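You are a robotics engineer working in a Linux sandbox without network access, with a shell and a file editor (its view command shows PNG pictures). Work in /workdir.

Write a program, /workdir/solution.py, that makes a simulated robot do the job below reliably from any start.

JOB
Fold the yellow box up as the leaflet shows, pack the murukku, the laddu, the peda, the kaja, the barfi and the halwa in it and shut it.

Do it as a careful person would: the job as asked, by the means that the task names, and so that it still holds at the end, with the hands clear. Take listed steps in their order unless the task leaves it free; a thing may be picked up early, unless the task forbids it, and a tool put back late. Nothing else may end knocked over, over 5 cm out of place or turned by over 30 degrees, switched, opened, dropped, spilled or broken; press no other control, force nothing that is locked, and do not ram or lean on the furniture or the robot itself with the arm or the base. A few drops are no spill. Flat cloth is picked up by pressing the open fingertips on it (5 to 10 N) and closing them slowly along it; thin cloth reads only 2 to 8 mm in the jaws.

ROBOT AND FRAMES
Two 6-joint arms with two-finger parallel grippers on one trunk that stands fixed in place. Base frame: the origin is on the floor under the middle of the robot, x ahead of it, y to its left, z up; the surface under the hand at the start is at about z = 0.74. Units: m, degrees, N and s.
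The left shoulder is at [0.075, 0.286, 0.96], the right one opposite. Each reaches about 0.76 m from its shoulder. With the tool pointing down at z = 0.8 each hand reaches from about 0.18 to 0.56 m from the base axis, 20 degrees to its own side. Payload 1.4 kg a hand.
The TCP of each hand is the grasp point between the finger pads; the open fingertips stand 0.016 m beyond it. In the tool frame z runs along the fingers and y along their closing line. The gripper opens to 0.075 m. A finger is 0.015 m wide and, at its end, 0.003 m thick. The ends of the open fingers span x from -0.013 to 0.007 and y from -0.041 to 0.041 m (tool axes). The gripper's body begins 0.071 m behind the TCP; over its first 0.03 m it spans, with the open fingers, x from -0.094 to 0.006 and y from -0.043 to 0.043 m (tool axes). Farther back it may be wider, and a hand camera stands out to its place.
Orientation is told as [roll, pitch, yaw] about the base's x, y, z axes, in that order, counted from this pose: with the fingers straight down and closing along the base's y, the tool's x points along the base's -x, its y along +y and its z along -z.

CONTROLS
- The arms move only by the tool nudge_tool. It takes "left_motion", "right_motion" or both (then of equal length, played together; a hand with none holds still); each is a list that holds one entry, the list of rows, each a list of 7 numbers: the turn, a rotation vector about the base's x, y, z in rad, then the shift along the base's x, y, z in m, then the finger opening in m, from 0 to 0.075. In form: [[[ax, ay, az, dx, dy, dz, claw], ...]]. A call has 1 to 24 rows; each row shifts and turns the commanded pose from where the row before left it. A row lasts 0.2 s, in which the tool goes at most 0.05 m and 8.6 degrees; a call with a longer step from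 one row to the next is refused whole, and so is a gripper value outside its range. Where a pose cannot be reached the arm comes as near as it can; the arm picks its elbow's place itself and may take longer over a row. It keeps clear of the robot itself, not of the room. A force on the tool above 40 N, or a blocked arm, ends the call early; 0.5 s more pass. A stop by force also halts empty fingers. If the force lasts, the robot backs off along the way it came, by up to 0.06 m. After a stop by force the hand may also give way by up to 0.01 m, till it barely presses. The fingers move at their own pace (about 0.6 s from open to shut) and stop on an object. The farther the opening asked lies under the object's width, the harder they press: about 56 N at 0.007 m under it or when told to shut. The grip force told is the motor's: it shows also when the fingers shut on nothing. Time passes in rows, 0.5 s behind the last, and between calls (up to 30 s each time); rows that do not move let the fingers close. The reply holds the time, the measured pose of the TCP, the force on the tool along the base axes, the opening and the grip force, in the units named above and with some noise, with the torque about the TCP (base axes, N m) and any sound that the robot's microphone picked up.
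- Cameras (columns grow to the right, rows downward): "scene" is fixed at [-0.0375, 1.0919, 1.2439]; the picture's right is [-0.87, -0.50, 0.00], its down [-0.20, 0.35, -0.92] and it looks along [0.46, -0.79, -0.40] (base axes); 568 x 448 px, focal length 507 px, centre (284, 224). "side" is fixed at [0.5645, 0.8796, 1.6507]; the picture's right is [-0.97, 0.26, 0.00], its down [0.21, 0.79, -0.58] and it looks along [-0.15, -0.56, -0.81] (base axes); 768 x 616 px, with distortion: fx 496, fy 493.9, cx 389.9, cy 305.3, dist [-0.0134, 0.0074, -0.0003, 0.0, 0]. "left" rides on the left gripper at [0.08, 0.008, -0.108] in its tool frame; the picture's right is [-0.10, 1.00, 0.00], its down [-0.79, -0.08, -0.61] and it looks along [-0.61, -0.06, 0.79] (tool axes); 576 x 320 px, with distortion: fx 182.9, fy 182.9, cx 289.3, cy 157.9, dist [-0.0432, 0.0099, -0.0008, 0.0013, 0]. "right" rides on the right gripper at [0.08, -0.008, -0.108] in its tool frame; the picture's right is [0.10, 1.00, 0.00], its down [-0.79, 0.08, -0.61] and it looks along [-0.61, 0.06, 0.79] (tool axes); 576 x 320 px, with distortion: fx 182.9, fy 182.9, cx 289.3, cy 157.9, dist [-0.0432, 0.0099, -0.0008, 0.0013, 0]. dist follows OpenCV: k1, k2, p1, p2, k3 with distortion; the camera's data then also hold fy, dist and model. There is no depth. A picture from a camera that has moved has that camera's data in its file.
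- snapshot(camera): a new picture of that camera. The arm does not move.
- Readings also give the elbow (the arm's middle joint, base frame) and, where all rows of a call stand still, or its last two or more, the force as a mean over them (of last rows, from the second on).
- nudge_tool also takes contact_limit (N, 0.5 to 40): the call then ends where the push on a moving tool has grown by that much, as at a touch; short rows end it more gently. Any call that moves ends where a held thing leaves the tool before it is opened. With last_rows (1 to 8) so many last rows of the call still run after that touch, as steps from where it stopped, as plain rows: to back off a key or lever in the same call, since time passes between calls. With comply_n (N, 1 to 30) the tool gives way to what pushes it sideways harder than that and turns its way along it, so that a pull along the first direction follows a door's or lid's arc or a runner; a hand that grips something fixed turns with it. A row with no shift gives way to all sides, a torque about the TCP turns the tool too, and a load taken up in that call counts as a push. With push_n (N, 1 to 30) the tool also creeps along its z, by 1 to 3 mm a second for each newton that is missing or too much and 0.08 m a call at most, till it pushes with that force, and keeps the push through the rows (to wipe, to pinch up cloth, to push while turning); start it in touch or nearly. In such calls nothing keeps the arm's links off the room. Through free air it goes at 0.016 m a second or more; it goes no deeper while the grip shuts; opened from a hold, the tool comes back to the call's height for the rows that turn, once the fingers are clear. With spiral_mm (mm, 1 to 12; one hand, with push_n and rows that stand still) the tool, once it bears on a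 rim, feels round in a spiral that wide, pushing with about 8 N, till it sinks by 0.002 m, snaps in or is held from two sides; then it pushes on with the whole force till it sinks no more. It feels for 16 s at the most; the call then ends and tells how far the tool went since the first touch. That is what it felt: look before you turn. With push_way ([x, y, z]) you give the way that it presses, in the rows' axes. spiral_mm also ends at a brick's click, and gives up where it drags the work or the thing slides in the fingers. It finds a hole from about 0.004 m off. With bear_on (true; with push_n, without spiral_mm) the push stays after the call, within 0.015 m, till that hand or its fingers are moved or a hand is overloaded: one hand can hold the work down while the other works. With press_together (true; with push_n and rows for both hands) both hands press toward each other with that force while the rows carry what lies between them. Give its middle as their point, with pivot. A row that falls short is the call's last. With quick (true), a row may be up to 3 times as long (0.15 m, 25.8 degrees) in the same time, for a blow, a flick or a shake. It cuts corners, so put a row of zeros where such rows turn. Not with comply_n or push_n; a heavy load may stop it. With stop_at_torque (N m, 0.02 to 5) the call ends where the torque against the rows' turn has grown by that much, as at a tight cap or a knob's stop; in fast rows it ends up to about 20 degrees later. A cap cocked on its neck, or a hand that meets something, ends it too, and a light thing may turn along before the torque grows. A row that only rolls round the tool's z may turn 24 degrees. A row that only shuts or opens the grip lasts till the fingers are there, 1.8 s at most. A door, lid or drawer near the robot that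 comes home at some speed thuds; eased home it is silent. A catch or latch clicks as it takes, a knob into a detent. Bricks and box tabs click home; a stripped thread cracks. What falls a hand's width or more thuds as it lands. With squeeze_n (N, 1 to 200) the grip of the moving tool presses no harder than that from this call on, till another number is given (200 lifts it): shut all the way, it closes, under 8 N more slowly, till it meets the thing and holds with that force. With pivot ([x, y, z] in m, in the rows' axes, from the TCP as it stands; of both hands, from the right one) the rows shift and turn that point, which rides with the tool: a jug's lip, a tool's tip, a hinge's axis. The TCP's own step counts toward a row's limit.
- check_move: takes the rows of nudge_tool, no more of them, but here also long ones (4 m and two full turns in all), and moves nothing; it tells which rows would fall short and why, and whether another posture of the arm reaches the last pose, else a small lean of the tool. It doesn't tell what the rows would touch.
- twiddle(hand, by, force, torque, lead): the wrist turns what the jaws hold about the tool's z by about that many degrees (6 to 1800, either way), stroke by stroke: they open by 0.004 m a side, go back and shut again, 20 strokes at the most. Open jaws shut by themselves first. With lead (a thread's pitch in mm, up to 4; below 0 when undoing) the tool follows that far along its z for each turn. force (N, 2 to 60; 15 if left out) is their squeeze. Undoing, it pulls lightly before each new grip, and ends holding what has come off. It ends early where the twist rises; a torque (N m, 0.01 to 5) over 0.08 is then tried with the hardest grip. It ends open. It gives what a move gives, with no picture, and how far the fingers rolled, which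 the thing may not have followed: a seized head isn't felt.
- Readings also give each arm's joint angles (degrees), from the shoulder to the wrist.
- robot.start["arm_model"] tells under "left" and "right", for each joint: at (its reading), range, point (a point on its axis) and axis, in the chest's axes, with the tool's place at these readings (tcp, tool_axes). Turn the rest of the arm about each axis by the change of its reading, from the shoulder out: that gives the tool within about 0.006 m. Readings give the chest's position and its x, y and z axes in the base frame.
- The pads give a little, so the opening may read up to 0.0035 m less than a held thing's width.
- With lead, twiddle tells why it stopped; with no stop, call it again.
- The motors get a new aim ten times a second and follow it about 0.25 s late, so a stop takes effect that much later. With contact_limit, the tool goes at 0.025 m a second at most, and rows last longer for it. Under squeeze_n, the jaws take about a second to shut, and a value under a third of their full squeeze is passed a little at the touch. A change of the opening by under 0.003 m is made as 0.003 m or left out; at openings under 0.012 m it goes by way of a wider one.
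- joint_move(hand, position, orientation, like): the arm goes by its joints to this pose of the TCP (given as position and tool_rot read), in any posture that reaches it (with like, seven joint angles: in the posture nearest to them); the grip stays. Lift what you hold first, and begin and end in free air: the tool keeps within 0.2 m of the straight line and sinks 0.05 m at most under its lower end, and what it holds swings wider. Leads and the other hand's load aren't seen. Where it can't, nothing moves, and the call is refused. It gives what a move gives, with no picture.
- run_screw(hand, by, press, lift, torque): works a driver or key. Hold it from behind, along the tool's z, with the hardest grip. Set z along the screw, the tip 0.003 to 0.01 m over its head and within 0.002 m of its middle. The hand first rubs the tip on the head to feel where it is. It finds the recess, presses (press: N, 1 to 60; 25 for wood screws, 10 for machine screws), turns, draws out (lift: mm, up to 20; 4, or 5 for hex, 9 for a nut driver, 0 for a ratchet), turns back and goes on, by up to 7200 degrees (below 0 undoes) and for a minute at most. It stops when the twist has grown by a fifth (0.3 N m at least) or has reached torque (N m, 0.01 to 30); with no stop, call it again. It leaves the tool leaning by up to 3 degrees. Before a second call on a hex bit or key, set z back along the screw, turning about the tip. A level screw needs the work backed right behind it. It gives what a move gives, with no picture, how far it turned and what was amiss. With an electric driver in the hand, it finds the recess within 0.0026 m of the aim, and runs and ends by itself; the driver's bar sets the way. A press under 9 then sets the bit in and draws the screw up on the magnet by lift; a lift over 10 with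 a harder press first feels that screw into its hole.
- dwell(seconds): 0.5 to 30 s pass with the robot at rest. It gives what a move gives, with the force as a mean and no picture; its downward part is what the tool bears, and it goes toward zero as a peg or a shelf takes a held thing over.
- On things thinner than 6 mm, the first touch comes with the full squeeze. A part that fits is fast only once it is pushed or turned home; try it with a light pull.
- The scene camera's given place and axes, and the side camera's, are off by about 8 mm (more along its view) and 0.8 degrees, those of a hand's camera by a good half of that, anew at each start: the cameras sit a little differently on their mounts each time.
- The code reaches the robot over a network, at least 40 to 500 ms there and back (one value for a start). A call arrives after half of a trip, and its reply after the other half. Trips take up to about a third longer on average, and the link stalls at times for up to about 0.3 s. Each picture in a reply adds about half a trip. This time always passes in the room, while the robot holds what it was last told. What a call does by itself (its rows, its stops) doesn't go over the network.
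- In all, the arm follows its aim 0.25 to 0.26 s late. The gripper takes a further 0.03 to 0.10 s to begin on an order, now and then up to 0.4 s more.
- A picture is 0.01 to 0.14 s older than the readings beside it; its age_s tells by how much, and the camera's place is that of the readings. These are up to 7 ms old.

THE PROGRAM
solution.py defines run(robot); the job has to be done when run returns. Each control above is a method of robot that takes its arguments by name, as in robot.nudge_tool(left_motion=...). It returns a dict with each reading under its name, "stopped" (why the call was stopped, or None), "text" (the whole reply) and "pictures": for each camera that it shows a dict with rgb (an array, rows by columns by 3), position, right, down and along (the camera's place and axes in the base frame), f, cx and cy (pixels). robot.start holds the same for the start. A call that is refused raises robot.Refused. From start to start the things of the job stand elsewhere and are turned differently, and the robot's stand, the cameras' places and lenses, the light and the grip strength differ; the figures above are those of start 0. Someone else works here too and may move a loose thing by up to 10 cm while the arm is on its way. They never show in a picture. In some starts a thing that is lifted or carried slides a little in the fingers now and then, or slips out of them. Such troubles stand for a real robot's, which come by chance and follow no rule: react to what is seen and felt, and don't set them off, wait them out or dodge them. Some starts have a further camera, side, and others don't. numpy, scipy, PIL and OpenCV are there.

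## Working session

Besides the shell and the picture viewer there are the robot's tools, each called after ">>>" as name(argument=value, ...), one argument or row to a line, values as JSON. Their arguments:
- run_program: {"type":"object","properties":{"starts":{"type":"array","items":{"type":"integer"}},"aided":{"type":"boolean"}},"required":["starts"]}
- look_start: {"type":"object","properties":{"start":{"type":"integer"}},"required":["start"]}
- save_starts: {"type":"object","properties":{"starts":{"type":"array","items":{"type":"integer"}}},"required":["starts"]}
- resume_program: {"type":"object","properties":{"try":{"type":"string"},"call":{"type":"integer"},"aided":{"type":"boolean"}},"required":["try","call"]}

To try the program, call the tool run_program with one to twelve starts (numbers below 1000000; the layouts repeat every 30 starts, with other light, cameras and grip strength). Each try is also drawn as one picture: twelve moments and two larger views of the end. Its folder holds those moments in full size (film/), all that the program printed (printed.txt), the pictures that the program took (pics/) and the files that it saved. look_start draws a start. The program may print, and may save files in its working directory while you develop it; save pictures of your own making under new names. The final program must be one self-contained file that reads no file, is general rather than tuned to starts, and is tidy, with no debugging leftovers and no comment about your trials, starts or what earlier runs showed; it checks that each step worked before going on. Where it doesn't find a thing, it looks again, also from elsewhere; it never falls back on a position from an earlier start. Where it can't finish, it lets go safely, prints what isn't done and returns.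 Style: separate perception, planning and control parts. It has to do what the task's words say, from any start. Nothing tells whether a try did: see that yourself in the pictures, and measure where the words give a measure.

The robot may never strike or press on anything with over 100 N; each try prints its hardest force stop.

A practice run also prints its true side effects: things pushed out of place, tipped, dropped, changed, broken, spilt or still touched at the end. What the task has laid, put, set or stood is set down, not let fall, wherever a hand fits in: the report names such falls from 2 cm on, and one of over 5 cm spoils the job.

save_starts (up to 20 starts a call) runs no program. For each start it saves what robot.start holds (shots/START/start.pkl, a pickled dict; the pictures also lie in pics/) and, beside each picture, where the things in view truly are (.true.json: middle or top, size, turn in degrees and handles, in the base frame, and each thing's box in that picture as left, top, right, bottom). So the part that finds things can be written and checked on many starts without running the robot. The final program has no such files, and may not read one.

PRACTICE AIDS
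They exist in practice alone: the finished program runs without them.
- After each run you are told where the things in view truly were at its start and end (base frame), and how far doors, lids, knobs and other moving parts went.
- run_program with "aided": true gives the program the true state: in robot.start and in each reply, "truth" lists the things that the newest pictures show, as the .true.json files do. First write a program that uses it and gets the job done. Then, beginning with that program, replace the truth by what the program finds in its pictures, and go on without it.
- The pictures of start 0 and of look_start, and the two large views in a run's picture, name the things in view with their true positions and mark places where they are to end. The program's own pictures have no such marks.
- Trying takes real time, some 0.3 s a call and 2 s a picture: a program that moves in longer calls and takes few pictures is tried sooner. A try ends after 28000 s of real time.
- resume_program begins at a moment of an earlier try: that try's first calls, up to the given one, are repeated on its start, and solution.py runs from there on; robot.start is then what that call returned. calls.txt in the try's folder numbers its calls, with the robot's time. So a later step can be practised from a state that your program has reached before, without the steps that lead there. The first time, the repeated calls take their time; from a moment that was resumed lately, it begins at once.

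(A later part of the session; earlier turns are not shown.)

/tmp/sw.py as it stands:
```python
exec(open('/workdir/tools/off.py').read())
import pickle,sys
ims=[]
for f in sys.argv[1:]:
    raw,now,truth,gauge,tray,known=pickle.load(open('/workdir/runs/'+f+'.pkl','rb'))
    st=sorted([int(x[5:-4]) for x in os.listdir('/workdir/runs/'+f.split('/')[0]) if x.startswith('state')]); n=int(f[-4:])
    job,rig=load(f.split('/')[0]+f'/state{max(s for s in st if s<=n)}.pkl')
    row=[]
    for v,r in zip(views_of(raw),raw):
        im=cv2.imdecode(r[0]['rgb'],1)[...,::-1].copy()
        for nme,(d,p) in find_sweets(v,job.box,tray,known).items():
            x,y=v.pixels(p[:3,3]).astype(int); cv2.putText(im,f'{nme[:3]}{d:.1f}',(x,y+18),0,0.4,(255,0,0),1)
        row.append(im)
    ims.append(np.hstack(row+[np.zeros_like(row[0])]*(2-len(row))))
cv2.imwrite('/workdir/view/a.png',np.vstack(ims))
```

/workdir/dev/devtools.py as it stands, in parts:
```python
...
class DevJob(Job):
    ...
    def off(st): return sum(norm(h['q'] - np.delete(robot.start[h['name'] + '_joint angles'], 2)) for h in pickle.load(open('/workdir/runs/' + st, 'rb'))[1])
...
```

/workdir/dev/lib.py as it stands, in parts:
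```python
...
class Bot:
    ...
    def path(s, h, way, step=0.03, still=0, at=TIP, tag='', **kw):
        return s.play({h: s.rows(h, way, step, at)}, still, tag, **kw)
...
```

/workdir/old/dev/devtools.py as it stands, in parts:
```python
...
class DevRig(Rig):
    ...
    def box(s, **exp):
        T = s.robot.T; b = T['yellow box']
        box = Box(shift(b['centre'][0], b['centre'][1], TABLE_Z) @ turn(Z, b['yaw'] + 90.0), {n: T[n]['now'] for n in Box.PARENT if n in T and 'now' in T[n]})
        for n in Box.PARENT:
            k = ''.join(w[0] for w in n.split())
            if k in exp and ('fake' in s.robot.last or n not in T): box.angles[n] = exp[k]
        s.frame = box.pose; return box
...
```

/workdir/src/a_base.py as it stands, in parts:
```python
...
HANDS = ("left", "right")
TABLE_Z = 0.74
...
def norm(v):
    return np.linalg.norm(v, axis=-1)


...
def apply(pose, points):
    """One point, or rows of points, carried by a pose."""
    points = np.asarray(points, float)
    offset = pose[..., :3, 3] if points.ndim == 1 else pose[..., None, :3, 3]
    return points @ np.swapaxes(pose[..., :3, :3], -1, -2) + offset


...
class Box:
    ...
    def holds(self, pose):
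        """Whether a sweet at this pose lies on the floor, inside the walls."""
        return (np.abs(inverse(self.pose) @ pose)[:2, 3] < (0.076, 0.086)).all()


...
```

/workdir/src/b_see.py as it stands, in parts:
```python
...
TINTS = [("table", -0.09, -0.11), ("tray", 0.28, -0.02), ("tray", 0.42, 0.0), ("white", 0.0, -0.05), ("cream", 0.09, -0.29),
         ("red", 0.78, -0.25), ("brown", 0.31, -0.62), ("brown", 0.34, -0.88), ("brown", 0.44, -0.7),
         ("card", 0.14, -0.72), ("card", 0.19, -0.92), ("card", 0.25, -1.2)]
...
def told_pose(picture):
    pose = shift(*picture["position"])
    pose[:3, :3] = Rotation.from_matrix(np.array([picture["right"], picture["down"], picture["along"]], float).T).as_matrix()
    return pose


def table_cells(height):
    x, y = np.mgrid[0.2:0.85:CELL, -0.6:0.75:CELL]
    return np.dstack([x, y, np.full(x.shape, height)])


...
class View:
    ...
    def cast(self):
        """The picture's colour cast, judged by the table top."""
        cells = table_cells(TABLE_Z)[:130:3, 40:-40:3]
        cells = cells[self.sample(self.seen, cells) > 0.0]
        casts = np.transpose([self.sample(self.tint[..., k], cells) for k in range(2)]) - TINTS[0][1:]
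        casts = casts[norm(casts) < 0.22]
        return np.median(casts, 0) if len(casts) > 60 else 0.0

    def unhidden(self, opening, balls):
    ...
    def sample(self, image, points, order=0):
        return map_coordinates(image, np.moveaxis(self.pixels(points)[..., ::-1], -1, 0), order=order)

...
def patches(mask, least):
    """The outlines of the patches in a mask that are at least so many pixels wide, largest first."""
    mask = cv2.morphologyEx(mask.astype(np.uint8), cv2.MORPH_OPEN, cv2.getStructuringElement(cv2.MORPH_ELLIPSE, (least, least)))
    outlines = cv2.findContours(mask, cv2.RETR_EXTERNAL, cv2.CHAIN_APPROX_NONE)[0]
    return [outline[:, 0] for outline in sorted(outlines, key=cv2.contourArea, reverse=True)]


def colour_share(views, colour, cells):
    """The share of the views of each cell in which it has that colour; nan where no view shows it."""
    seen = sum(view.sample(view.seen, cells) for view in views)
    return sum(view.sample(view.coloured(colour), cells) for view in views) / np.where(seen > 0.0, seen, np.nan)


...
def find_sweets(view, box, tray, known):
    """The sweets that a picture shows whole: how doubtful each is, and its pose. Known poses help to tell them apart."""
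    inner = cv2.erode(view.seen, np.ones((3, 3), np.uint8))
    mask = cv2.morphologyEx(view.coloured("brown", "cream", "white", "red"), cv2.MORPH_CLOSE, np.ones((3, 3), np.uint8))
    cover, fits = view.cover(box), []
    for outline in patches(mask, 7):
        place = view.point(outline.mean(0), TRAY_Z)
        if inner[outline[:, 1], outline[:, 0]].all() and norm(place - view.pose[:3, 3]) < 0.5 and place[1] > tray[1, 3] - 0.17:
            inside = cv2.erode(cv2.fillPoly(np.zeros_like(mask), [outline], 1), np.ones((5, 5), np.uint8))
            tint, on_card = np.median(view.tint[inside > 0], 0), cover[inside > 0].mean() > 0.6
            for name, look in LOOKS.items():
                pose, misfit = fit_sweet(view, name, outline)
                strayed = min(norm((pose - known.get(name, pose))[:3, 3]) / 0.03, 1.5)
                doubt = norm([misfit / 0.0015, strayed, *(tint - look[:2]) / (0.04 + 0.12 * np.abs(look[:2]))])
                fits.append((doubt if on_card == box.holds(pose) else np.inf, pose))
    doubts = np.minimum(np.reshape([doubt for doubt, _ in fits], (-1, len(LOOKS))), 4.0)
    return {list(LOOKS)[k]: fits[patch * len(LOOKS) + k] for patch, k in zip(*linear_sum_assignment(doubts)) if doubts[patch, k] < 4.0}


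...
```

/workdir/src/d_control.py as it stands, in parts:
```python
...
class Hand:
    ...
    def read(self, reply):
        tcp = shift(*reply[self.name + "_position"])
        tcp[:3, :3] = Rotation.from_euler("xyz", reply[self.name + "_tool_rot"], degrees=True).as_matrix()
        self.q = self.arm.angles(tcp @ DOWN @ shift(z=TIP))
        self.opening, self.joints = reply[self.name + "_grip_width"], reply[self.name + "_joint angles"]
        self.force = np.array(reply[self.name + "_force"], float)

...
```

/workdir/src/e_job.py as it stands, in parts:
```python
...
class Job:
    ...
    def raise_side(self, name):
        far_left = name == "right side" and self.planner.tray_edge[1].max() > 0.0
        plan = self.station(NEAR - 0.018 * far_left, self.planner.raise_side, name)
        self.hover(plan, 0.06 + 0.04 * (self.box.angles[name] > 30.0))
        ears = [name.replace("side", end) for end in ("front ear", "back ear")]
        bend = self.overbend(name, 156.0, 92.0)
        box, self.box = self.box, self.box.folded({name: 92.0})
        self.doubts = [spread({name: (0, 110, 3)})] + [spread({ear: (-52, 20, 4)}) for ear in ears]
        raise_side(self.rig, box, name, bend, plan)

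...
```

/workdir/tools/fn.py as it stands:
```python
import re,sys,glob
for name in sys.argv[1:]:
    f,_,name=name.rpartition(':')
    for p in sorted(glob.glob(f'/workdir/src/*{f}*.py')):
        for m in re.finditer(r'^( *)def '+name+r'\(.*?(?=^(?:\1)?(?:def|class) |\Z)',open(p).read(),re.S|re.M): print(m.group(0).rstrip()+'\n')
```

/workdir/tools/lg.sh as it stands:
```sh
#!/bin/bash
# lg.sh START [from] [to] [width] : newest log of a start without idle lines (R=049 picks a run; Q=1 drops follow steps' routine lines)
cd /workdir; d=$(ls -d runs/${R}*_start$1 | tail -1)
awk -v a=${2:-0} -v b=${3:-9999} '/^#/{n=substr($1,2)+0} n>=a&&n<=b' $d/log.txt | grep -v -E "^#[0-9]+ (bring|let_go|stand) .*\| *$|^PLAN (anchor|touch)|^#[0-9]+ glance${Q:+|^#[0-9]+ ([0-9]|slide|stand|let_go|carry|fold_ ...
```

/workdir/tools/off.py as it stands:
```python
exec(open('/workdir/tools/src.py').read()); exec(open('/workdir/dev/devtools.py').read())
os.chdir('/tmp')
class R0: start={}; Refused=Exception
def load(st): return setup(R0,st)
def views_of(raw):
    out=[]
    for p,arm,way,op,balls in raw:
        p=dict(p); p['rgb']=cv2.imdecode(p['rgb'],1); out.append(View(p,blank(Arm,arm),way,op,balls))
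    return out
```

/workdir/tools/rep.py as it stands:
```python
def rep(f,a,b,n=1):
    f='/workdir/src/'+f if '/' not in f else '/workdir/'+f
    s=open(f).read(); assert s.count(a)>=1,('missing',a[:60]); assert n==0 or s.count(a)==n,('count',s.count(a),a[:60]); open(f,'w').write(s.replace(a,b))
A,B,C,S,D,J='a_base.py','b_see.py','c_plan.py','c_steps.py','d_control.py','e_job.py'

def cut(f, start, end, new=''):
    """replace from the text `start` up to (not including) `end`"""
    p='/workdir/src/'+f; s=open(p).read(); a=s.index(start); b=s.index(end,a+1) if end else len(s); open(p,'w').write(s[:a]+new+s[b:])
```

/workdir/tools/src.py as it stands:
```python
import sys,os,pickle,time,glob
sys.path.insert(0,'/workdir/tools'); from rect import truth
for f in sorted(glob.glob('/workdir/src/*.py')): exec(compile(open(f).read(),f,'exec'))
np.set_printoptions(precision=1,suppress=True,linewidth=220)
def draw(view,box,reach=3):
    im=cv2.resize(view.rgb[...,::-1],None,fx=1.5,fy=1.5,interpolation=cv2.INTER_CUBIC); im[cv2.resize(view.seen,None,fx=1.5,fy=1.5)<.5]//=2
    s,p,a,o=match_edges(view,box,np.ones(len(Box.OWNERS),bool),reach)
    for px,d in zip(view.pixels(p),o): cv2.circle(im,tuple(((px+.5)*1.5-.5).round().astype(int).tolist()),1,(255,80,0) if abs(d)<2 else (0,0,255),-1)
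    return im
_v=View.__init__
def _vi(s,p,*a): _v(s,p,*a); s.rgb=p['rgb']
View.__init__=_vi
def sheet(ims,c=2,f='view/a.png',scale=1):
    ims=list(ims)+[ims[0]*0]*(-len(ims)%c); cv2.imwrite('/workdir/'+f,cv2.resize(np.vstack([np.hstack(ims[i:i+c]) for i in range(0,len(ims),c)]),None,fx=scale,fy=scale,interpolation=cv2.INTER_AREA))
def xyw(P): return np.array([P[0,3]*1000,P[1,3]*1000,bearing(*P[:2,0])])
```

```bash
cd /workdir && cat dev/devtools.py && cat runs/087_start78/log.txt | head -30
```

```text
import pickle, sys, time, os, traceback
np.set_printoptions(precision=1, suppress=True, linewidth=220, legacy='1.25')
KEY = {n: ''.join(w[0] for w in n.split()) for n in Box.PANELS}
def fmt(v, d=0): return ','.join(f'{x:.{d}f}'.replace('-0', '0') if abs(x) < .5 and d == 0 else f'{x:.{d}f}' for x in v)
def xyw(P): return np.array([P[0, 3] * 1000, P[1, 3] * 1000, bearing(*P[:2, 0])])
class Spy:
    """wraps the robot: remembers truth, logs"""
    def __init__(s, robot):
        s.r = robot; s.start = robot.start; s.Refused = robot.Refused; s.T = {}; s.now = {}; s.n = 0; s.note(robot.start); s.out = open('log.txt', 'w'); s.last = robot.start; s.shown = {}; s.t0 = time.time()
    def note(s, r, keep=False):
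        if 'truth' in r: s.now = (s.now if keep else {}) | {t['name'].replace('yellow box ', '').replace('lid wing', 'wing').replace('lid flap', 'tuck flap'): t for t in r['truth']}; s.T.update(s.now)
    def say(s, *a): print(*a, file=s.out, flush=True)
    def __getattr__(s, name):
        def call(**kw):
            r = getattr(s.r, name)(**kw); s.n += 1; s.note(r, name == 'snapshot')
            if 't' in r: s.last = r
            if name != 'snapshot': pickle.dump((s.n, name, kw, {k: v for k, v in r.items() if k not in ('pictures', 'truth')}), open('raw.pkl', 'ab'))
            return r
        return call
    def pose(s):
        b = s.now.get('yellow box')
        if b: return shift(*b['centre'][:2], TABLE_Z) @ turn(Z, b['yaw'] + 90.0)
        f, k = s.now.get('left side'), s.now.get('right side')
        if f and k: f, k = np.array(f['pivot']), np.array(k['pivot']); return shift(*(f + k)[:2] / 2, TABLE_Z) @ turn(Z, bearing(*(f - k)[:2]) - 90)
    def angles(s):
        b = s.now.get('yellow box'); items = {}
        if b: items['box'] = f"{b['centre'][0]*1000:.0f},{b['centre'][1]*1000:.0f},{b['yaw']+90:.0f}" + (f" t{b['tilt']}" if b['tilt'] else '')
        for n, t in sorted(s.now.items()):
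            if 'now' in t: items[n] = f"{KEY.get(n, n)}={round(t['now'])}"
        out = [v for k, v in items.items() if s.shown.get(k, v[:v.find('=')] + '=0') != v]; s.shown.update(items)
        return '| ' + ' '.join(out)
class DevRig(Rig):
    tag = ''; job = None; verbose = False
    def play(s, rest=1, squeeze=FIRM):
        moving = [h for h in s.hands if h.rows]; tag = s.tag or sys._getframe(1).f_code.co_name; s.tag = ''
        try: Rig.play(s, rest, squeeze)
        except Failure as e: s.robot.say(f'#{s.robot.n} STOP {tag}', str(e)[:200], s.robot.angles()); raise
        I = inverse(s.job.frame); txt = ''
        for h in moving:
            a, b = I @ h.goal(), I @ h.pose()
            txt += f" {h.name[0]} {fmt(a[:3,3]*1000)} e {fmt((b-a)[:3,3]*1000)} F {fmt(I[:3,:3]@h.force)}" + (f" g{h.opening*1000:.0f}" if h.opening > .001 else '') + s.lag(h) * s.verbose
        s.robot.say(f"#{s.robot.n} {tag}{txt}", s.robot.angles())
    def lag(s, h):
        m = h.arm.chain(h.q)[0] @ shift(z=-TIP)
        return f" [{h.name[0]} lag {fmt(h.command - h.q, 1)} {norm((h.sent - m)[:3, 3]) * 1000:.0f}mm {norm(turn_between(m, h.sent)):.1f}deg]"
    def recover(s, rows, stopped, short):
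        if stopped and 'blocked' in stopped: s.robot.say('LAG', *[s.lag(h) for h in rows])
        Rig.recover(s, rows, stopped, short)
    def view(s, hand, reply=None):
        reply = reply or s.robot.snapshot(camera=hand.name); v = Rig.view(s, hand, reply); p = dict(reply['pictures'][hand.name]); p['rgb'] = cv2.imencode('.png', p['rgb'])[1]
        v.raw = (p, copy.copy(hand.arm), hand.way, hand.opening, s.other(hand).postures().true); return v
class DevJob(Job):
    gauge = frame = np.eye(4); trust = False
    def dump(s, kind, views, *more):
        pickle.dump(([v.raw for v in views], s.rig.robot.now, s.truth(), s.gauge, *more), open(f'{kind}{s.rig.robot.n:04d}.pkl', 'wb'))
    def truth(s):
        P = s.rig.robot.pose(); now = s.rig.robot.now
        return (None if P is None else s.gauge @ P), {n: now[n]['now'] for n in Box.PANELS if n in now and 'now' in now[n]}
    def take_views(s, targets, wish):
        s.seen = Job.take_views(s, targets, wish); return s.seen
    def survey(s):
        Job.survey(s); spy = s.rig.robot; s.frame = s.box.pose
        if 'yellow box' in spy.T:
            spy.now = dict(spy.T); s.gauge = s.box.pose @ inverse(spy.pose()); t = spy.T.get('pink tray')
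            spy.say('LOOK box', fmt(xyw(s.box.pose)), 'gauge', fmt(xyw(s.box.pose) - xyw(spy.pose()), 1), 'tray', fmt(xyw(s.tray)), t and fmt((s.tray[:2, 3] - apply(s.gauge, t['centre'])[:2]) * 1000))
        s.save()
    def judge(s, views, found):
        spy = s.rig.robot; P, A = s.truth(); s.dump('look', views, (s.box.pose, s.box.angles), s.doubts); wide, due, shown = find_box.log
        txt = f"#{spy.n} LOOK {'wide ' * wide}{shown.sum():.0f}/{due.sum():.0f}"
        if found:
            e = np.zeros(3) if P is None else xyw(inverse(P) @ found.pose); doubted = [n for d in s.doubts for n in d]
            txt += f" {fmt(xyw(found.pose))} e {fmt(e)} " + ' '.join(f"{KEY[n]}={a:.0f}" + (f"({a - A[n]:+.0f})" if n in A else '') for n, a in found.angles.items() if n in doubted or abs(a - A.get(n, a)) > 4 and n not in FRONT[1:])
            if not s.trust and (norm(e[:2]) > 6 or abs(e[2]) > 3 or any(abs(found.angles[n] - A[n]) > (14 if n in FRONT[1:] or 'wing' in n or 'tuck' in n else 8) for n in A)):
                txt += ' WRONG'; found = Box(found.pose if P is None else P, found.angles | A)
            s.frame = found.pose
        elif not s.trust and P is not None: txt += ' NONE'; found = Box(P, s.box.angles | A); s.frame = P
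        spy.say(txt); return found
    def judge_glance(s, views):
        P, A = s.truth(); s.dump('glance', views, (s.box.pose, s.box.angles))
        s.rig.robot.say(f"#{s.rig.robot.n} {'glance' if s.wary else 'ALARM'}", fmt(box_has_moved.log), '' if P is None else 'true ' + fmt(xyw(inverse(P) @ s.box.pose)))
    def judge_sweets(s, found):
        T = s.rig.robot.now; txt = ''
        if len(found) != 1: s.dump('sweets', s.seen, s.tray, s.sweets())
        for n, (d, p) in found.items():
            txt += f" {n[:3]} {d:.1f}"
            if n in T: txt += f" e {fmt((p[:2, 3] - apply(s.gauge, T[n]['centre'])[:2]) * 1000)}" + ('' if n in ROUND else f",{wrap(bearing(*p[:2, 0]) - T[n]['yaw'], 90 if n == 'barfi' else 180):.0f}")
        s.rig.robot.say(f"#{s.rig.robot.n} SWEETS" + txt)
    def look(s):
        Job.look(s); s.save()
    def attempt(s, act, failures):
        def wrapped():
            try: act()
            except Failure as e: s.rig.robot.say(f'#{s.rig.robot.n} FAIL', str(e)[:120]); raise
        return Job.attempt(s, wrapped, failures)
    def save(s):
        hands = [{k: v for k, v in h.__dict__.items() if k != 'arm'} | {'arm': h.arm.__dict__} for h in s.rig.hands]
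        job = {k: v for k, v in s.__dict__.items() if k not in ('rig', 'planner', 'box', 'seen')}
        pickle.dump((s.rig.robot.n, hands, job, (s.box.pose, s.box.angles), [b.__dict__ for b in s.planner.fixed], s.rig.robot.T), open(f'state{s.rig.robot.n}.pkl', 'wb'))
import copyreg
copyreg.pickle(Arm, lambda a: (dict, (a.__dict__,)))
Arm.__copy__ = lambda a: dict(a.__dict__)
def blank(cls, d): o = cls.__new__(cls); o.__dict__.update(d); return o
def setup(robot, state=None, cls=DevJob):
    global note
    spy = Spy(robot); note = lambda *a: a[0] != 'look' and spy.say('PLAN', *a)
    if not state: rig = DevRig(spy); job = cls(rig)
    else:
        spy.n, hands, fields, box, fixed, T = pickle.load(open('/workdir/runs/' + state, 'rb')); spy.T = T | spy.T
        rig = blank(DevRig, {'robot': spy, 'clicks': 0, 'balked': False, 'hands': [blank(Hand, h | {'variety': 0.0, 'arm': blank(Arm, h['arm'])}) for h in hands]})
        job = cls(rig); job.__dict__.update(fields); job.box = Box(*box); job.planner.furnish(job.tray); job.planner.fixed = [blank(Block, b) for b in fixed]
    rig.job = job; return job, rig
def whole(robot, state=None, trust=False, first=0, upto=99, cls=DevJob, most=1500):
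    job, rig = setup(robot, state, cls); job.trust = trust; spy = rig.robot
    for task, act, goal in ([('find', job.survey, None)] * (not state) + job.steps()[first:upto]):
        try: job.achieve(act, goal); spy.say(f"#{spy.n} DONE {task} t={spy.last['t']:.0f} real={time.time() - spy.t0:.0f} cpu={time.process_time():.0f}")
        except Failure as e: spy.say('GAVE UP', task, e); print('GAVE UP', task, e); rig.retreat(); break
        except Exception: spy.say('CRASH', traceback.format_exc()[-700:]); print('CRASH', task); return job
        if spy.n > most: break
    with contextlib.suppress(Failure): rig.bring({h: h.parked() for h in rig.hands}, job.planner.blocks(job.box))
    return job
def which(robot, *states):
    def off(st): return sum(norm(h['q'] - np.delete(robot.start[h['name'] + '_joint angles'], 2)) for h in pickle.load(open('/workdir/runs/' + st, 'rb'))[1])
    return min(states, key=off)
PLAN anchor left t: 0.9 left_position: [0.3519, 0.1843, 0.9494] left_tool_rot: [0.8, -0.2, -0.7] left_force: [-0.5, 0
PLAN anchor right t: 1.6 left_position: [0.3519, 0.1843, 0.9494] left_tool_rot: [0.8, -0.2, -0.7] left_force: [-0.8, 0
#3 bring l 320,240,960 e -1,-2,-1 F 2,0,0 g11 r 320,-80,960 e 3,0,0 F -2,-2,-1 g15 | 414,252,-5
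#6 bring l 389,372,895 e 1,-3,1 F -1,-1,-1 r 376,95,884 e 0,-2,0 F -2,-2,-1 | 
#9 bring l 418,339,845 e 1,2,2 F 0,1,1 r 404,119,835 e 4,0,3 F -3,-4,0 | 
#12 bring l 363,379,837 e 0,-1,1 F 1,1,-1 r 350,114,836 e 0,-4,-6 F 2,3,0 | 
#15 bring l 353,320,885 e -2,0,-1 F 0,0,-2 r 340,145,883 e 3,0,2 F -1,-4,0 | 
#18 bring l 421,375,848 e 1,1,0 F -2,-2,-1 r 404,116,844 e -2,-1,-1 F -1,0,0 | 
#21 bring l 391,321,939 e 1,-1,-1 F -1,0,-2 r 344,137,927 e 2,6,7 F -1,-1,0 | 
#24 bring l 427,320,825 e -2,-1,-2 F 1,-1,0 r 389,154,821 e 1,-3,-4 F 0,0,1 | 
#27 bring l 404,332,814 e 1,-1,-1 F 2,-0,0 r 391,149,812 e 5,0,4 F -1,-3,0 | 
PLAN survey 16 0.98 [0.61, 0.57]
#30 bring r 320,-80,960 e 0,1,-1 F 1,2,1 | 
#31 bring l 320,240,960 e -1,1,1 F 0,0,-1 | 
#34 bring l 386,372,895 e 0,1,1 F -2,0,0 r 376,94,884 e 3,-2,0 F -2,-3,-0 | 
#37 bring l 415,339,845 e 0,1,2 F 1,0,1 r 404,118,835 e 3,-1,2 F -2,-3,-1 | 
#40 bring l 359,379,837 e 0,0,0 F 2,1,0 r 350,113,836 e 1,-3,-4 F 2,2,-1 | 
#43 bring l 350,319,885 e -2,1,-1 F -0,1,-2 r 339,145,883 e 2,-1,2 F -2,-3,0 | 
#46 bring l 417,374,848 e 0,0,1 F -2,-3,-1 r 404,116,844 e 0,1,1 F 0,1,1 | 
#49 bring l 388,321,939 e -1,0,1 F -1,0,-1 r 343,136,927 e 2,2,3 F -3,-4,-1 | 
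#53 bring r 290,-380,950 e 0,-1,1 F 0,-1,-2 | 
#54 bring l 424,319,825 e -3,0,1 F 1,0,0 | 
#55 bring r 387,156,820 e -6,-2,-1 F -2,-4,0 | 
#58 bring l 401,332,814 e 1,-1,-1 F 2,-1,-1 r 391,148,812 e 3,4,4 F 1,1,-1 | 413,249,-5
PLAN survey 16 0.99 [0.62, 0.57]
#61 bring r 320,-80,960 e 1,3,1 F 2,2,1 | 
#62 bring l 320,240,960 e 1,1,0 F 0,2,-1 | 
#65 bring l 387,374,895 e 1,-1,1 F -2,0,0 r 379,96,884 e 0,-2,-1 F -2,-3,0 | 
#68 bring l 417,340,845 e -2,3,2 F 0,0,0 r 407,120,835 e 1,-3,1 F -4,-3,1 | 
#71 bring l 361,380,837 e 0,1,-1 F 2,2,0 r 353,115,836 e 2,-1,-2 F 1,2,0 | 
```

```bash
cd /workdir && cat > /tmp/casts.py <<'E'
exec(open('/workdir/tools/off.py').read())
import json,glob
class V(View):
    def __init__(s,f):
        p=json.load(open(f)); rgb=cv2.imread(f[:-4]+'png')[...,::-1]; s.rgb=rgb
        s.pose=told_pose(p); s.focal,s.centre=np.array([p["f"],p["fy"]]),np.array([p["cx"],p["cy"]])-.5; s.distortion=np.array(p['dist'],float)
        red, green, blue = cv2.split(cv2.GaussianBlur(np.asarray(rgb, np.float32), (0, 0), 0.8) + 4.0)
        s.tint=np.log(np.dstack([red/green,blue/green])); s.green=green
        s.seen=np.ones(green.shape,np.float32); s.seen[170:]=0
seen=set(); rows=[]
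for d in sorted(glob.glob('/workdir/runs/*_start*'))+sorted(glob.glob('/workdir/shots/*')):
    st=int(re.findall(r'\d+',d)[-1]) if 're' in globals() else int(''.join(c for c in d.split('start')[-1].split('/')[-1] if c.isdigit()))
    if st in seen or not os.path.exists(d+'/pics/000_right.json'): continue
    seen.add(st); r=[st]
    for h in HANDS:
        v=V(d+f'/pics/000_{h}.json')
        cells=table_cells(TABLE_Z)[:130:3,40:-40:3]; cells=cells[v.sample(v.seen,cells)>0]
        c=np.transpose([v.sample(v.tint[...,k],cells) for k in range(2)])-TINTS[0][1:]
        n=(cdist(c,c)<0.06).sum(1); m=np.median(c[norm(c-c[n.argmax()])<0.12],0)
        r+=[*m,n.max()/len(c),np.median(v.sample(v.green,cells))]
    rows.append(r)
np.set_printoptions(precision=2)
rows=np.array(rows); print(len(rows)); k=np.maximum(norm(rows[:,1:3]),norm(rows[:,5:7])); print(rows[np.argsort(-k)[:14]]); print(rows.std(0),rows.mean(0),rows.min(0))
E
python3 /tmp/casts.py
```

```text
54
[[ 78.    -0.    -0.01   0.48  96.19  -0.3    0.15   0.49 106.46]
 [ 72.     0.07  -0.1    0.55  93.26   0.07  -0.09   0.35  84.79]
 [ 40.     0.01  -0.04   0.38  96.05   0.06  -0.09   0.4   84.71]
 [ 54.     0.05  -0.09   0.38  96.95   0.06  -0.08   0.39 109.39]
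 [ 80.     0.06  -0.06   0.49  88.54   0.07  -0.07   0.49  92.82]
 [ 84.     0.02   0.     0.43 100.22   0.07  -0.04   0.41 105.68]
 [ 19.     0.04  -0.07   0.58  96.69   0.06  -0.06   0.61  83.27]
 [ 69.     0.07  -0.03   0.41  84.41   0.07  -0.05   0.42 101.06]
 [ 50.    -0.07   0.04   0.46 114.97  -0.07   0.05   0.44  93.33]
 [  2.     0.01  -0.01   0.6   97.45  -0.08   0.02   0.41 104.06]
 [ 75.    -0.04   0.07   0.63 119.97  -0.01   0.07   0.5  104.96]
 [ 60.    -0.02   0.01   0.49  99.05  -0.05   0.05   0.32  91.2 ]
 [ 64.    -0.06   0.05   0.51  95.29  -0.03   0.05   0.39  91.42]
 [ 51.     0.02  -0.03   0.65  89.86   0.04  -0.07   0.47  97.9 ]]
[24.53  0.03  0.03  0.08  9.74  0.05  0.04  0.08  9.45] [33.37  0.01 -0.01  0.52 98.73  0.   -0.    0.45 98.82] [ 0.   -0.07 -0.1   0.37 75.92 -0.3  -0.09  0.32 82.59]
```

```bash
cd /workdir && cat > /tmp/casts2.py <<'E'
src=open('/tmp/casts.py').read().split("seen=set()")[0]; exec(src)
np.set_printoptions(precision=2)
for f in sorted(glob.glob('/workdir/runs/087_start78/pics/*_right.json'))[:12]:
    v=V(f)
    cells=table_cells(TABLE_Z)[:130:3,40:-40:3]; cells=cells[v.sample(v.seen,cells)>0]
    c=np.transpose([v.sample(v.tint[...,k],cells) for k in range(2)])-TINTS[0][1:]
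    out=[]
    for _ in range(3):
        n=(cdist(c,c)<0.06).sum(1); m=np.median(c[norm(c-c[n.argmax()])<0.12],0); out+=[m,n.max()]; c=c[norm(c-m)>0.2]
    print(f[-14:],*out)
E
python3 /tmp/casts2.py; python3 tools/fn.py a_base.py:Arm 2>/dev/null | head -40; grep -n "def view" -A12 src/d_control.py
```

```text
000_right.json [-0.3   0.15] 895 [-0.03 -0.59] 340 [0.05 0.27] 146
005_right.json [-0.31  0.16] 1133 [-0.03 -0.6 ] 378 [0.06 0.27] 204
009_right.json [-0.3   0.17] 525 [-0.03 -0.59] 492 [0.05 0.29] 244
012_right.json [-0.02 -0.6 ] 553 [-0.3   0.16] 360 [0.01 0.28] 15
016_right.json [-0.3   0.17] 776 [-0.02 -0.59] 601 [0.05 0.28] 294
019_right.json [-0.31  0.17] 759 [-0.02 -0.61] 560 [0.05 0.28] 161
023_right.json [-0.02 -0.6 ] 477 [-0.3   0.17] 323 [-0.09 -0.33] 10
026_right.json [-0.31  0.17] 933 [-0.03 -0.6 ] 544 [0.05 0.28] 224
030_right.json [-0.3   0.18] 479 [-0.03 -0.59] 444 [0.06 0.28] 117
033_right.json [-0.02 -0.6 ] 454 [-0.31  0.17] 177 [0.05 0.28] 108
038_right.json [-0.3   0.16] 964 [-0.03 -0.6 ] 479 [0.05 0.28] 217
042_right.json [-0.31  0.17] 537 [-0.03 -0.59] 479 [0.04 0.29] 251
126:    def view(self, hand, reply=None):
127-        picture = (reply or self.robot.snapshot(camera=hand.name))["pictures"][hand.name]
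128-        return View(picture, hand.arm, hand.way, hand.opening, self.other(hand).postures().true)
129-
130:    def views(self, reply=None):
131-        return [self.view(hand, reply) for hand in self.hands]
132-
133-    def play(self, rest=1, squeeze=FIRM):
134-        """Run the queued rows of one or both hands together, followed by some rows at rest."""
135-        moving = [hand for hand in self.hands if hand.rows]
136-        count = max(len(hand.rows) for hand in moving) + rest
137-        table = np.array([hand.rows + [[0.0] * 6 + [hand.grip]] * (count - len(hand.rows)) for hand in moving])
138-        splits = np.ceil(np.maximum(norm(table[..., :3]) / 0.148, norm(table[..., 3:6]) / 0.049).max(0) + 1e-9)
139-        table[..., :6] /= splits[:, None]
140-        table = np.repeat(table, splits.astype(int), axis=1)
141-        for first in range(0, table.shape[1], 24):
142-            motions = {hand.name + "_motion": [part[first:first + 24].tolist()] for hand, part in zip(moving, table)}
```

>>> save_starts(
  starts=[1000,1001,1002,1003,1004,1005,1006,1007,1008,1009,1010,1011,1012,1013,1014,1015,1016,1017,1018,1019],
)

```text
shots/1000: start.pkl, pics/000_scene.true.json, pics/000_right.true.json, pics/000_left.true.json, pics/000_side.true.json
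shots/1001: start.pkl, pics/000_scene.true.json, pics/000_right.true.json, pics/000_left.true.json, pics/000_side.true.json
shots/1002: start.pkl, pics/000_scene.true.json, pics/000_right.true.json, pics/000_left.true.json, pics/000_side.true.json
shots/1003: start.pkl, pics/000_scene.true.json, pics/000_right.true.json, pics/000_left.true.json, pics/000_side.true.json
shots/1004: start.pkl, pics/000_scene.true.json, pics/000_right.true.json, pics/000_left.true.json, pics/000_side.true.json
shots/1005: start.pkl, pics/000_scene.true.json, pics/000_right.true.json, pics/000_left.true.json, pics/000_side.true.json
shots/1006: start.pkl, pics/000_scene.true.json, pics/000_right.true.json, pics/000_left.true.json, pics/000_side.true.json
shots/1007: start.pkl, pics/000_scene.true.json, pics/000_right.true.json, pics/000_left.true.json, pics/000_side.true.json
shots/1008: start.pkl, pics/000_scene.true.json, pics/000_right.true.json, pics/000_left.true.json, pics/000_side.true.json
shots/1009: start.pkl, pics/000_scene.true.json, pics/000_right.true.json, pics/000_left.true.json, pics/000_side.true.json
shots/1010: start.pkl, pics/000_scene.true.json, pics/000_right.true.json, pics/000_left.true.json, pics/000_side.true.json
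shots/1011: start.pkl, pics/000_scene.true.json, pics/000_right.true.json, pics/000_left.true.json, pics/000_side.true.json
shots/1012: start.pkl, pics/000_scene.true.json, pics/000_right.true.json, pics/000_left.true.json, pics/000_side.true.json
shots/1013: start.pkl, pics/000_scene.true.json, pics/000_right.true.json, pics/000_left.true.json, pics/000_side.true.json
shots/1014: start.pkl, pics/000_scene.true.json, pics/000_right.true.json, pics/000_left.true.json, pics/000_side.true.json
shots/1015: start.pkl, pics/000_scene.true.json, pics/000_right.true.json, pics/000_left.true.json, pics/000_side.true.json
shots/1016: start.pkl, pics/000_scene.true.json, pics/000_right.true.json, pics/000_left.true.json, pics/000_side.true.json
shots/1017: start.pkl, pics/000_scene.true.json, pics/000_right.true.json, pics/000_left.true.json, pics/000_side.true.json
shots/1018: start.pkl, pics/000_scene.true.json, pics/000_right.true.json, pics/000_left.true.json, pics/000_side.true.json
shots/1019: start.pkl, pics/000_scene.true.json, pics/000_right.true.json, pics/000_left.true.json, pics/000_side.true.json
```

```bash
cd /workdir && grep -n "^class Arm" -A32 src/a_base.py
```

```text
105:class Arm:
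106-    """Kinematics of one arm. Its poses are those of the point between the fingertips, in tool axes."""
107-
108-    JOINTS = [0, 1, 3, 4, 5, 6]
109-    NEUTRAL = np.array([0.0, 0.0, 90.0, 0.0, 90.0, 0.0])       # upper arm upright, the rest straight ahead
110-    SAG = np.array([0.0, 0.05, 0.0, 0.56, 0.6, 0.0])           # degrees that a link bends per N m
111-    PLAY = np.array([0.17, 0.07, 0.0, 0.03, 0.09, 0.07])       # degrees that a link trails its motor
112-    STIFFNESS = np.array([80.0, 85.0, 85.0, 14.0, 12.0, 10.0])  # N m per rad
113-    WEIGHTS = np.array([0.0, 12.7, 8.8, 4.4, 3.4, 5.4])        # N
114-    # Errors: joint zeros (6), shift and tilt of the base (3 + 2), shift and turn of the camera (3 + 3).
115-    ERROR_MEAN = np.r_[np.zeros(10), -0.5, np.zeros(6)]
116-    ERROR_SPREAD = np.r_[0.3, 0.5, 0.5, 3.0, 0.6, 2.5, 0.010, 0.005, 0.005, 0.4, 0.4, [0.005] * 3, [0.35] * 3]
117-    # Drag: friction at no load (6, degrees), friction per load (6), share of the weight that no motor bears (1).
118-    DRAG_MEAN = np.r_[0.25, 0.5, 0.5, 0.6, 0.75, 0.8, [0.18] * 6, 0.05]
119-    DRAG_SPREAD = np.r_[[0.2] * 6, [0.06] * 6, 0.06]
120-
121-    def __init__(self, description, chest):
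122-        self.limits = np.array(description["range"], float)[self.JOINTS]
123-        self.zero = np.array(description["at"], float)[self.JOINTS]
124-        self.points = apply(chest, np.array(description["point"], float)[self.JOINTS])
125-        self.axes = unit(np.array(description["axis"], float)[self.JOINTS] @ chest[:3, :3].T)
126-        tool = shift(*description["tcp"])
127-        tool[:3, :3] = Rotation.from_matrix(np.array(description["tool_axes"], float).T).as_matrix()
128-        self.tool = chest @ tool @ shift(z=TIP)
129-        self.tool, self.axes, self.points = self.chain(self.NEUTRAL)[:3]
130-        self.zero = self.NEUTRAL
131-        self.errors, self.drag = self.ERROR_MEAN, self.DRAG_MEAN
132-        self.eye = np.eye(4)                                       # the camera's pose in the tool
133-
134-    def chain(self, q):
135-        """The tool's pose, the joints' axes and points on them, and each link's motion from neutral."""
136-        link, links = np.eye(4), []
137-        for joint, (axis, point) in enumerate(zip(self.axes, self.points)):
```

```bash
cd /workdir && python3 - <<'E'
exec(open('/workdir/tools/rep.py').read())
rep(A,'''        self.eye = np.eye(4)                                       # the camera's pose in the tool
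''','''        self.eye = np.eye(4)                                       # the camera's pose in the tool
        self.cast = None                                           # the camera's colour cast
''')
rep(B,'''        """The picture's colour cast, judged by the table top."""''','''        """The picture's colour cast, judged by the table top, which is what a camera's first picture shows most of."""''')
rep(B,'''        casts = casts[norm(casts) < 0.22]
        return np.median(casts, 0) if len(casts) > 60 else 0.0
''','''        if self.arm.cast is None:
            greys = np.r_[casts[np.abs(casts[:, 1]) < 0.42], np.zeros((1, 2))]
            self.arm.cast = greys[(cdist(greys, greys) < 0.06).sum(1).argmax()]
        casts = casts[norm(casts - self.arm.cast) < 0.2]
        return np.median(casts, 0) if len(casts) > 60 else self.arm.cast
''')
rep(J,"self.planner.tray_edge[1].max() > 0.0","self.planner.tray_edge[1].max() > 0.04")
s=open('dev/devtools.py').read().replace("import copyreg\n","import copyreg\nArm.cast = np.zeros(2)\n"); open('dev/devtools.py','w').write(s)
E
cat >> /tmp/casts.py <<'E'
E
sed -i 's/r+=\[\*m,n.max()\/len(c),np.median(v.sample(v.green,cells))\]/g=v.rgb[...,1].astype(np.float32); r+=[*m,n.max()\/len(c),np.median(v.sample(v.green,cells))]; X_.append((st,h=="right",np.median(v.sample(v.green,cells)),np.median(np.abs(g-cv2.blur(g,(5,5)))[:170])*1.5,np.percentile(np.abs(cv2.Sobel(g,-1,1,0)),99.7)\/np.median(g),(v.rgb.max(2)>250).mean()))/; s/^seen=set()/X_=[];seen=set()/' /tmp/casts.py; cat >> /tmp/casts.py <<'E'
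X_=np.array(X_)
for k,nm in enumerate(('bright','grain','sharp','clip'),2):
    o=np.argsort(X_[:,k]); print(nm,np.median(X_[:,k]),[(int(a[0]),int(a[1]),round(a[k],2)) for a in X_[np.r_[o[:4],o[-4:]]]])
E
python3 /tmp/casts.py | cut -c1-200
```

```text
74
[[  78.     -0.     -0.01    0.48   96.19   -0.3     0.15    0.49  106.46]
 [1003.     -0.02   -0.02    0.65   98.11    0.16   -0.11    0.71  110.17]
 [  72.      0.07   -0.1     0.55   93.26    0.07   -0.09    0.35   84.79]
 [  40.      0.01   -0.04    0.38   96.05    0.06   -0.09    0.4    84.71]
 [  54.      0.05   -0.09    0.38   96.95    0.06   -0.08    0.39  109.39]
 [1008.      0.02   -0.02    0.49   80.81    0.09   -0.03    0.43   86.85]
 [  80.      0.06   -0.06    0.49   88.54    0.07   -0.07    0.49   92.82]
 [  84.      0.02    0.      0.43  100.22    0.07   -0.04    0.41  105.68]
 [  19.      0.04   -0.07    0.58   96.69    0.06   -0.06    0.61   83.27]
 [  69.      0.07   -0.03    0.41   84.41    0.07   -0.05    0.42  101.06]
 [  50.     -0.07    0.04    0.46  114.97   -0.07    0.05    0.44   93.33]
 [   2.      0.01   -0.01    0.6    97.45   -0.08    0.02    0.41  104.06]
 [  75.     -0.04    0.07    0.63  119.97   -0.01    0.07    0.5   104.96]
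 [1015.      0.07   -0.03    0.61  101.94   -0.03    0.04    0.47   98.68]]
[434.01   0.03   0.03   0.08   9.87   0.05   0.04   0.09   9.7 ] [297.19   0.01  -0.01   0.53  98.52   0.01  -0.01   0.45  97.85] [ 0.   -0.07 -0.1   0.37 75.92 -0.3  -0.11  0.31 74.23]
bright 96.99056243896484 [(1017, 1, 74.23), (18, 0, 75.92), (1008, 0, 80.81), (1009, 0, 81.4), (33, 0, 120.1), (33, 1, 120.67), (15, 1, 122.51), (1006, 0, 122.76)]
grain 1.6800041198730469 [(5, 0, 0.96), (22, 0, 0.96), (72, 0, 0.96), (51, 0, 0.96), (10, 0, 3.0), (40, 0, 3.06), (29, 1, 3.06), (70, 0, 3.06)]
sharp 2.5264172554016113 [(33, 0, 1.6), (21, 0, 1.72), (62, 0, 1.75), (1010, 0, 1.77), (41, 1, 3.39), (1014, 0, 3.4), (17, 1, 3.41), (0, 0, 3.52)]
clip 0.0 [(0, 0, 0.0), (0, 1, 0.0), (13, 0, 0.0), (13, 1, 0.0), (1018, 0, 0.0), (1018, 1, 0.0), (1019, 0, 0.0), (1019, 1, 0.0)]
```

```bash
cd /workdir && ls runs/087_start64/ | grep sweets; R=087 tools/lg.sh 64 2>/dev/null | grep -v "bring\|glance" | tail -22 | cut -c1-220; python3 /tmp/sw.py $(ls runs/087_start64/sweets*.pkl | tail -4 | sed 's/runs\///; s/.pkl//')
```

```text
sweets0409.pkl
sweets0412.pkl
sweets0415.pkl
sweets0454.pkl
sweets0457.pkl
sweets0460.pkl
sweets0464.pkl
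sweets0481.pkl
sweets0484.pkl
sweets0487.pkl
sweets0491.pkl
#445 retreat l -50,236,217 e 2,0,-2 F -1,-1,-1 g75 r 151,-274,87 e -5,-1,-5 F 3,2,0
#446 retreat r 153,-287,146 e -2,4,-2 F 0,1,-1
#450 LOOK 292/300 337,144,-2 e -1,0,0 
#454 SWEETS mur 2.4 e -4,1 ped 3.1 e -1,2
#457 SWEETS hal -1.3 e -3,-4,-1 mur 2.1 e -3,2 lad 2.6 e -6,-6 ped 3.1 e -1,2
#460 SWEETS hal -1.3 e -3,-4,-1 mur 2.1 e -3,2 lad 2.6 e -6,-6 ped 3.1 e -1,2
#464 SWEETS hal -1.3 e -3,-4,-1 mur 2.1 e -3,2 lad 2.6 e -6,-6 ped 3.1 e -1,2
PLAN pack halwa 1 [1.7]
#466 SWEETS hal 0.4 e -4,-4,-1
#467 pick r 238,-274,9 e -3,1,-2 F -1,0,3 g42
#468 pick r 238,-274,89 e 0,3,0 F -1,-1,-0 g42
#472 put r 43,2,7 e -1,-1,1 F 0,1,3 g42
#473 put r 43,2,88 e -1,0,-1 F -1,0,-2 g54
#477 LOOK 303/316 336,144,-2 e -2,0,0 lbe=84(-4) rbe=85(-5)
#481 SWEETS hal 2.8 e -4,-2,-1 lad 3.3 e -4,-7 mur 4.2 e -7,-6
#484 SWEETS hal 2.8 e -4,-2,-1 ped 3.0 e -4,3 lad 3.3 e -4,-7 mur 4.2 e -7,-6
#487 SWEETS hal 2.2 e 0,-1,2 ped 3.0 e -4,3 lad 3.3 e -4,-7 mur 4.2 e -7,-6
#491 SWEETS hal 2.2 e 0,-1,2 ped 3.0 e -4,3 lad 3.3 e -4,-7 mur 4.2 e -7,-6
GAVE UP pack the sweets not in the box: kaja, barfi
#492 retreat l 20,-100,181 e 3,-2,0 F -2,1,-1 r 90,-205,176 e 1,0,-2 F 2,1,1
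#493 retreat l 9,-90,239 e 2,-2,-3 F 0,0,-0
#494 retreat r 79,-205,235 e 3,0,-1 F -2,-2,-2
```

View /workdir/view/a.png

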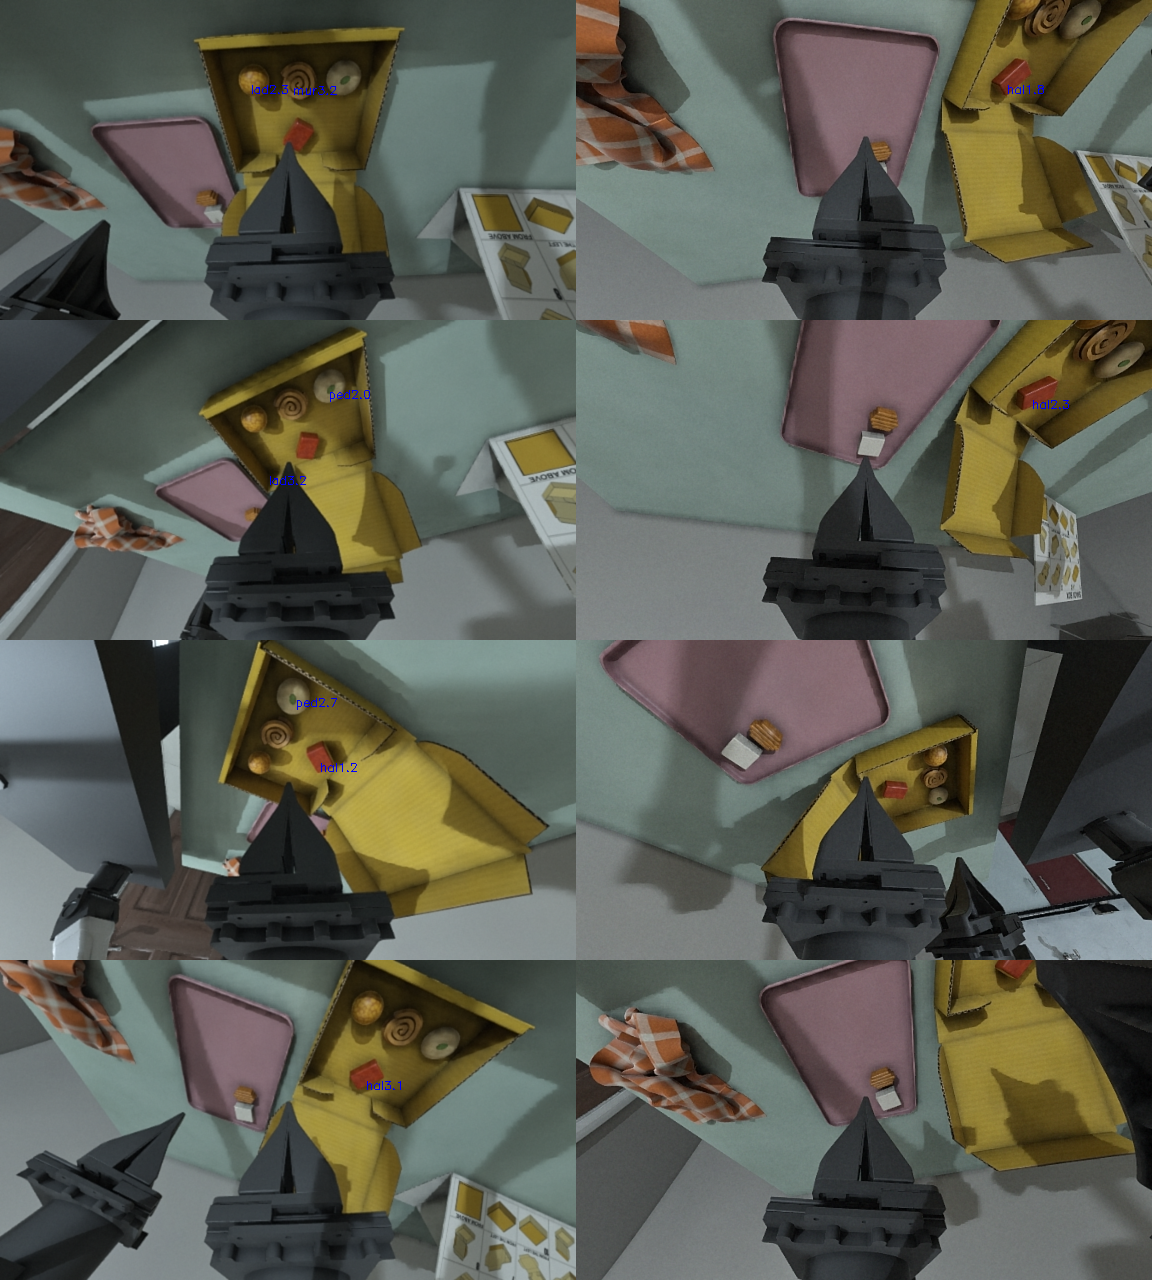

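```bash
cd /workdir && cat > /tmp/swall.py <<'E'
exec(open('/workdir/tools/off.py').read())
import pickle,sys,glob
good=bad=due=0; out=[]
for f in sorted(glob.glob('/workdir/runs/087_*/sweets*.pkl')):
    raw,now,truth,gauge,tray,known=pickle.load(open(f,'rb')); d=f.split('/')[3]
    st=sorted([int(x[5:-4]) for x in os.listdir('/workdir/runs/'+d) if x.startswith('state')]); n=int(f[-8:-4])
    job,rig=load(d+f'/state{max(s for s in st if s<=n)}.pkl')
    for v in views_of(raw):
        for nme,(dd,p) in find_sweets(v,job.box,tray,known).items():
            if nme in now:
                e=norm(p[:2,3]-apply(gauge,now[nme]['centre'])[:2])
                if e<0.018: good+=1
                else: bad+=1; out.append(f"{d[-2:]}@{n} {nme[:3]} {dd:.1f} {'B' if job.box.holds(p) else 'o'}")
print(good,bad,out)
E
python3 /tmp/swall.py | cut -c1-1200
python3 - <<'E'
exec(open('/workdir/tools/rep.py').read())
rep(B,'''def colour_share(''','''def parted(outline):
    """The outlines that are left when one is cut wherever it has a waist, as between two things that touch."""
    steps = np.abs(np.subtract.outer(*[np.arange(len(outline))] * 2))
    waists = (cdist(outline, outline) + 8.0) / np.minimum(steps, len(outline) - steps).clip(1)
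    if waists.min() > 0.36:
        return [outline]
    first, last = sorted(np.unravel_index(waists.argmin(), waists.shape))
    return parted(outline[first:last + 1]) + parted(np.r_[outline[last:], outline[:first + 1]])


def colour_share(''')
rep(B,'''    for outline in patches(mask, 7):
        place''','''    for outline in (part for patch in patches(mask, 7) for part in parted(patch)):
        place''')
E
time python3 /tmp/swall.py | cut -c1-1500; grep -n "^SWEETS" -A3 src/a_base.py
```

```text
206 19 ['62@403 kaj 3.5 o', '62@403 lad 1.9 B', '62@406 lad 2.3 B', '64@415 lad 1.8 B', '64@460 kaj 3.9 B', '64@484 lad 3.2 B', '66@408 lad 3.6 B', '69@377 kaj 2.8 B', '69@377 lad 2.1 B', '69@408 lad 2.8 B', '69@414 lad 2.6 B', '72@406 lad 2.3 B', '73@416 lad 3.1 B', '73@416 lad 2.3 B', '75@477 lad 2.6 B', '75@541 ped 3.2 o', '80@407 lad 3.5 o', '80@410 lad 3.9 B', '80@410 lad 3.4 B']
246 23 ['60@447 lad 3.5 B', '62@403 kaj 3.5 o', '62@403 lad 1.9 B', '62@406 lad 2.3 B', '64@415 lad 1.8 B', '64@460 lad 3.9 B', '64@464 mur 3.8 B', '66@408 lad 3.6 B', '69@377 lad 3.5 B', '69@377 kaj 3.7 B', '69@377 lad 2.1 B', '69@411 lad 3.1 B', '69@414 lad 2.6 B', '72@406 lad 2.3 B', '73@416 lad 3.1 B', '73@416 lad 2.3 B', '73@476 lad 2.6 B', '73@476 kaj 3.9 B', '75@477 lad 2.6 B', '75@541 ped 3.2 o', '80@407 lad 3.5 o', '80@410 lad 3.9 B', '80@410 lad 3.4 B']
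343:SWEETS = {"murukku": (0.050, 0.050, 0.017), "laddu": (0.037, 0.037, 0.034), "peda": (0.042, 0.042, 0.018),
344-          "kaja": (0.038, 0.029, 0.019), "barfi": (0.040, 0.040, 0.018), "halwa": (0.044, 0.030, 0.020)}
345-ROUND = ("murukku", "laddu", "peda")
346-TRAY = np.array([0.28, 0.20, 0.014])
real	0m12.190s
user	0m12.139s
sys	0m0.182s
```

```bash
cd /workdir && python3 /tmp/sw.py 087_start64/sweets0484 087_start64/sweets0487 087_start64/sweets0491; python3 tools/fn.py c_steps.py:pack; python3 tools/fn.py correction; python3 tools/fn.py pick;  python3 tools/fn.py put
```

```text
def correction(name, planned, found):
    """The small move from a sweet's planned pose to where a close look has found it."""
    if found is not None:
        spin = 0.0 if name in ROUND else wrap(turn_between(planned, found[1])[2], 90.0 if name == "barfi" else 180.0)
        if norm((found[1] - planned)[:3, 3]) < 0.012 and abs(spin) < 25.0:
            return placed(turn(Z, spin / 2) @ planned, found[1][:3, 3]) @ inverse(planned)
    raise Failure(f"the {name} is not where it was")

def pick(rig, hand, path):
    above, near, take = path
    hand.to(near).to(take, step=0.008).to(rows=1).to(grip=0.0, rows=2)
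    rig.play(squeeze=GENTLE)
    hand.to(above, step=0.015)
    rig.play(squeeze=GENTLE)

def put(rig, hand, path):
    above, near, place = path
    hand.to(near, step=0.018).to(shift(z=-0.001) @ place, step=0.008)
    rig.play(squeeze=GENTLE)
    hand.to(grip=min(hand.opening + 0.012, WIDE), rows=2).to(above, step=0.015)
    rig.play(squeeze=GENTLE)
```

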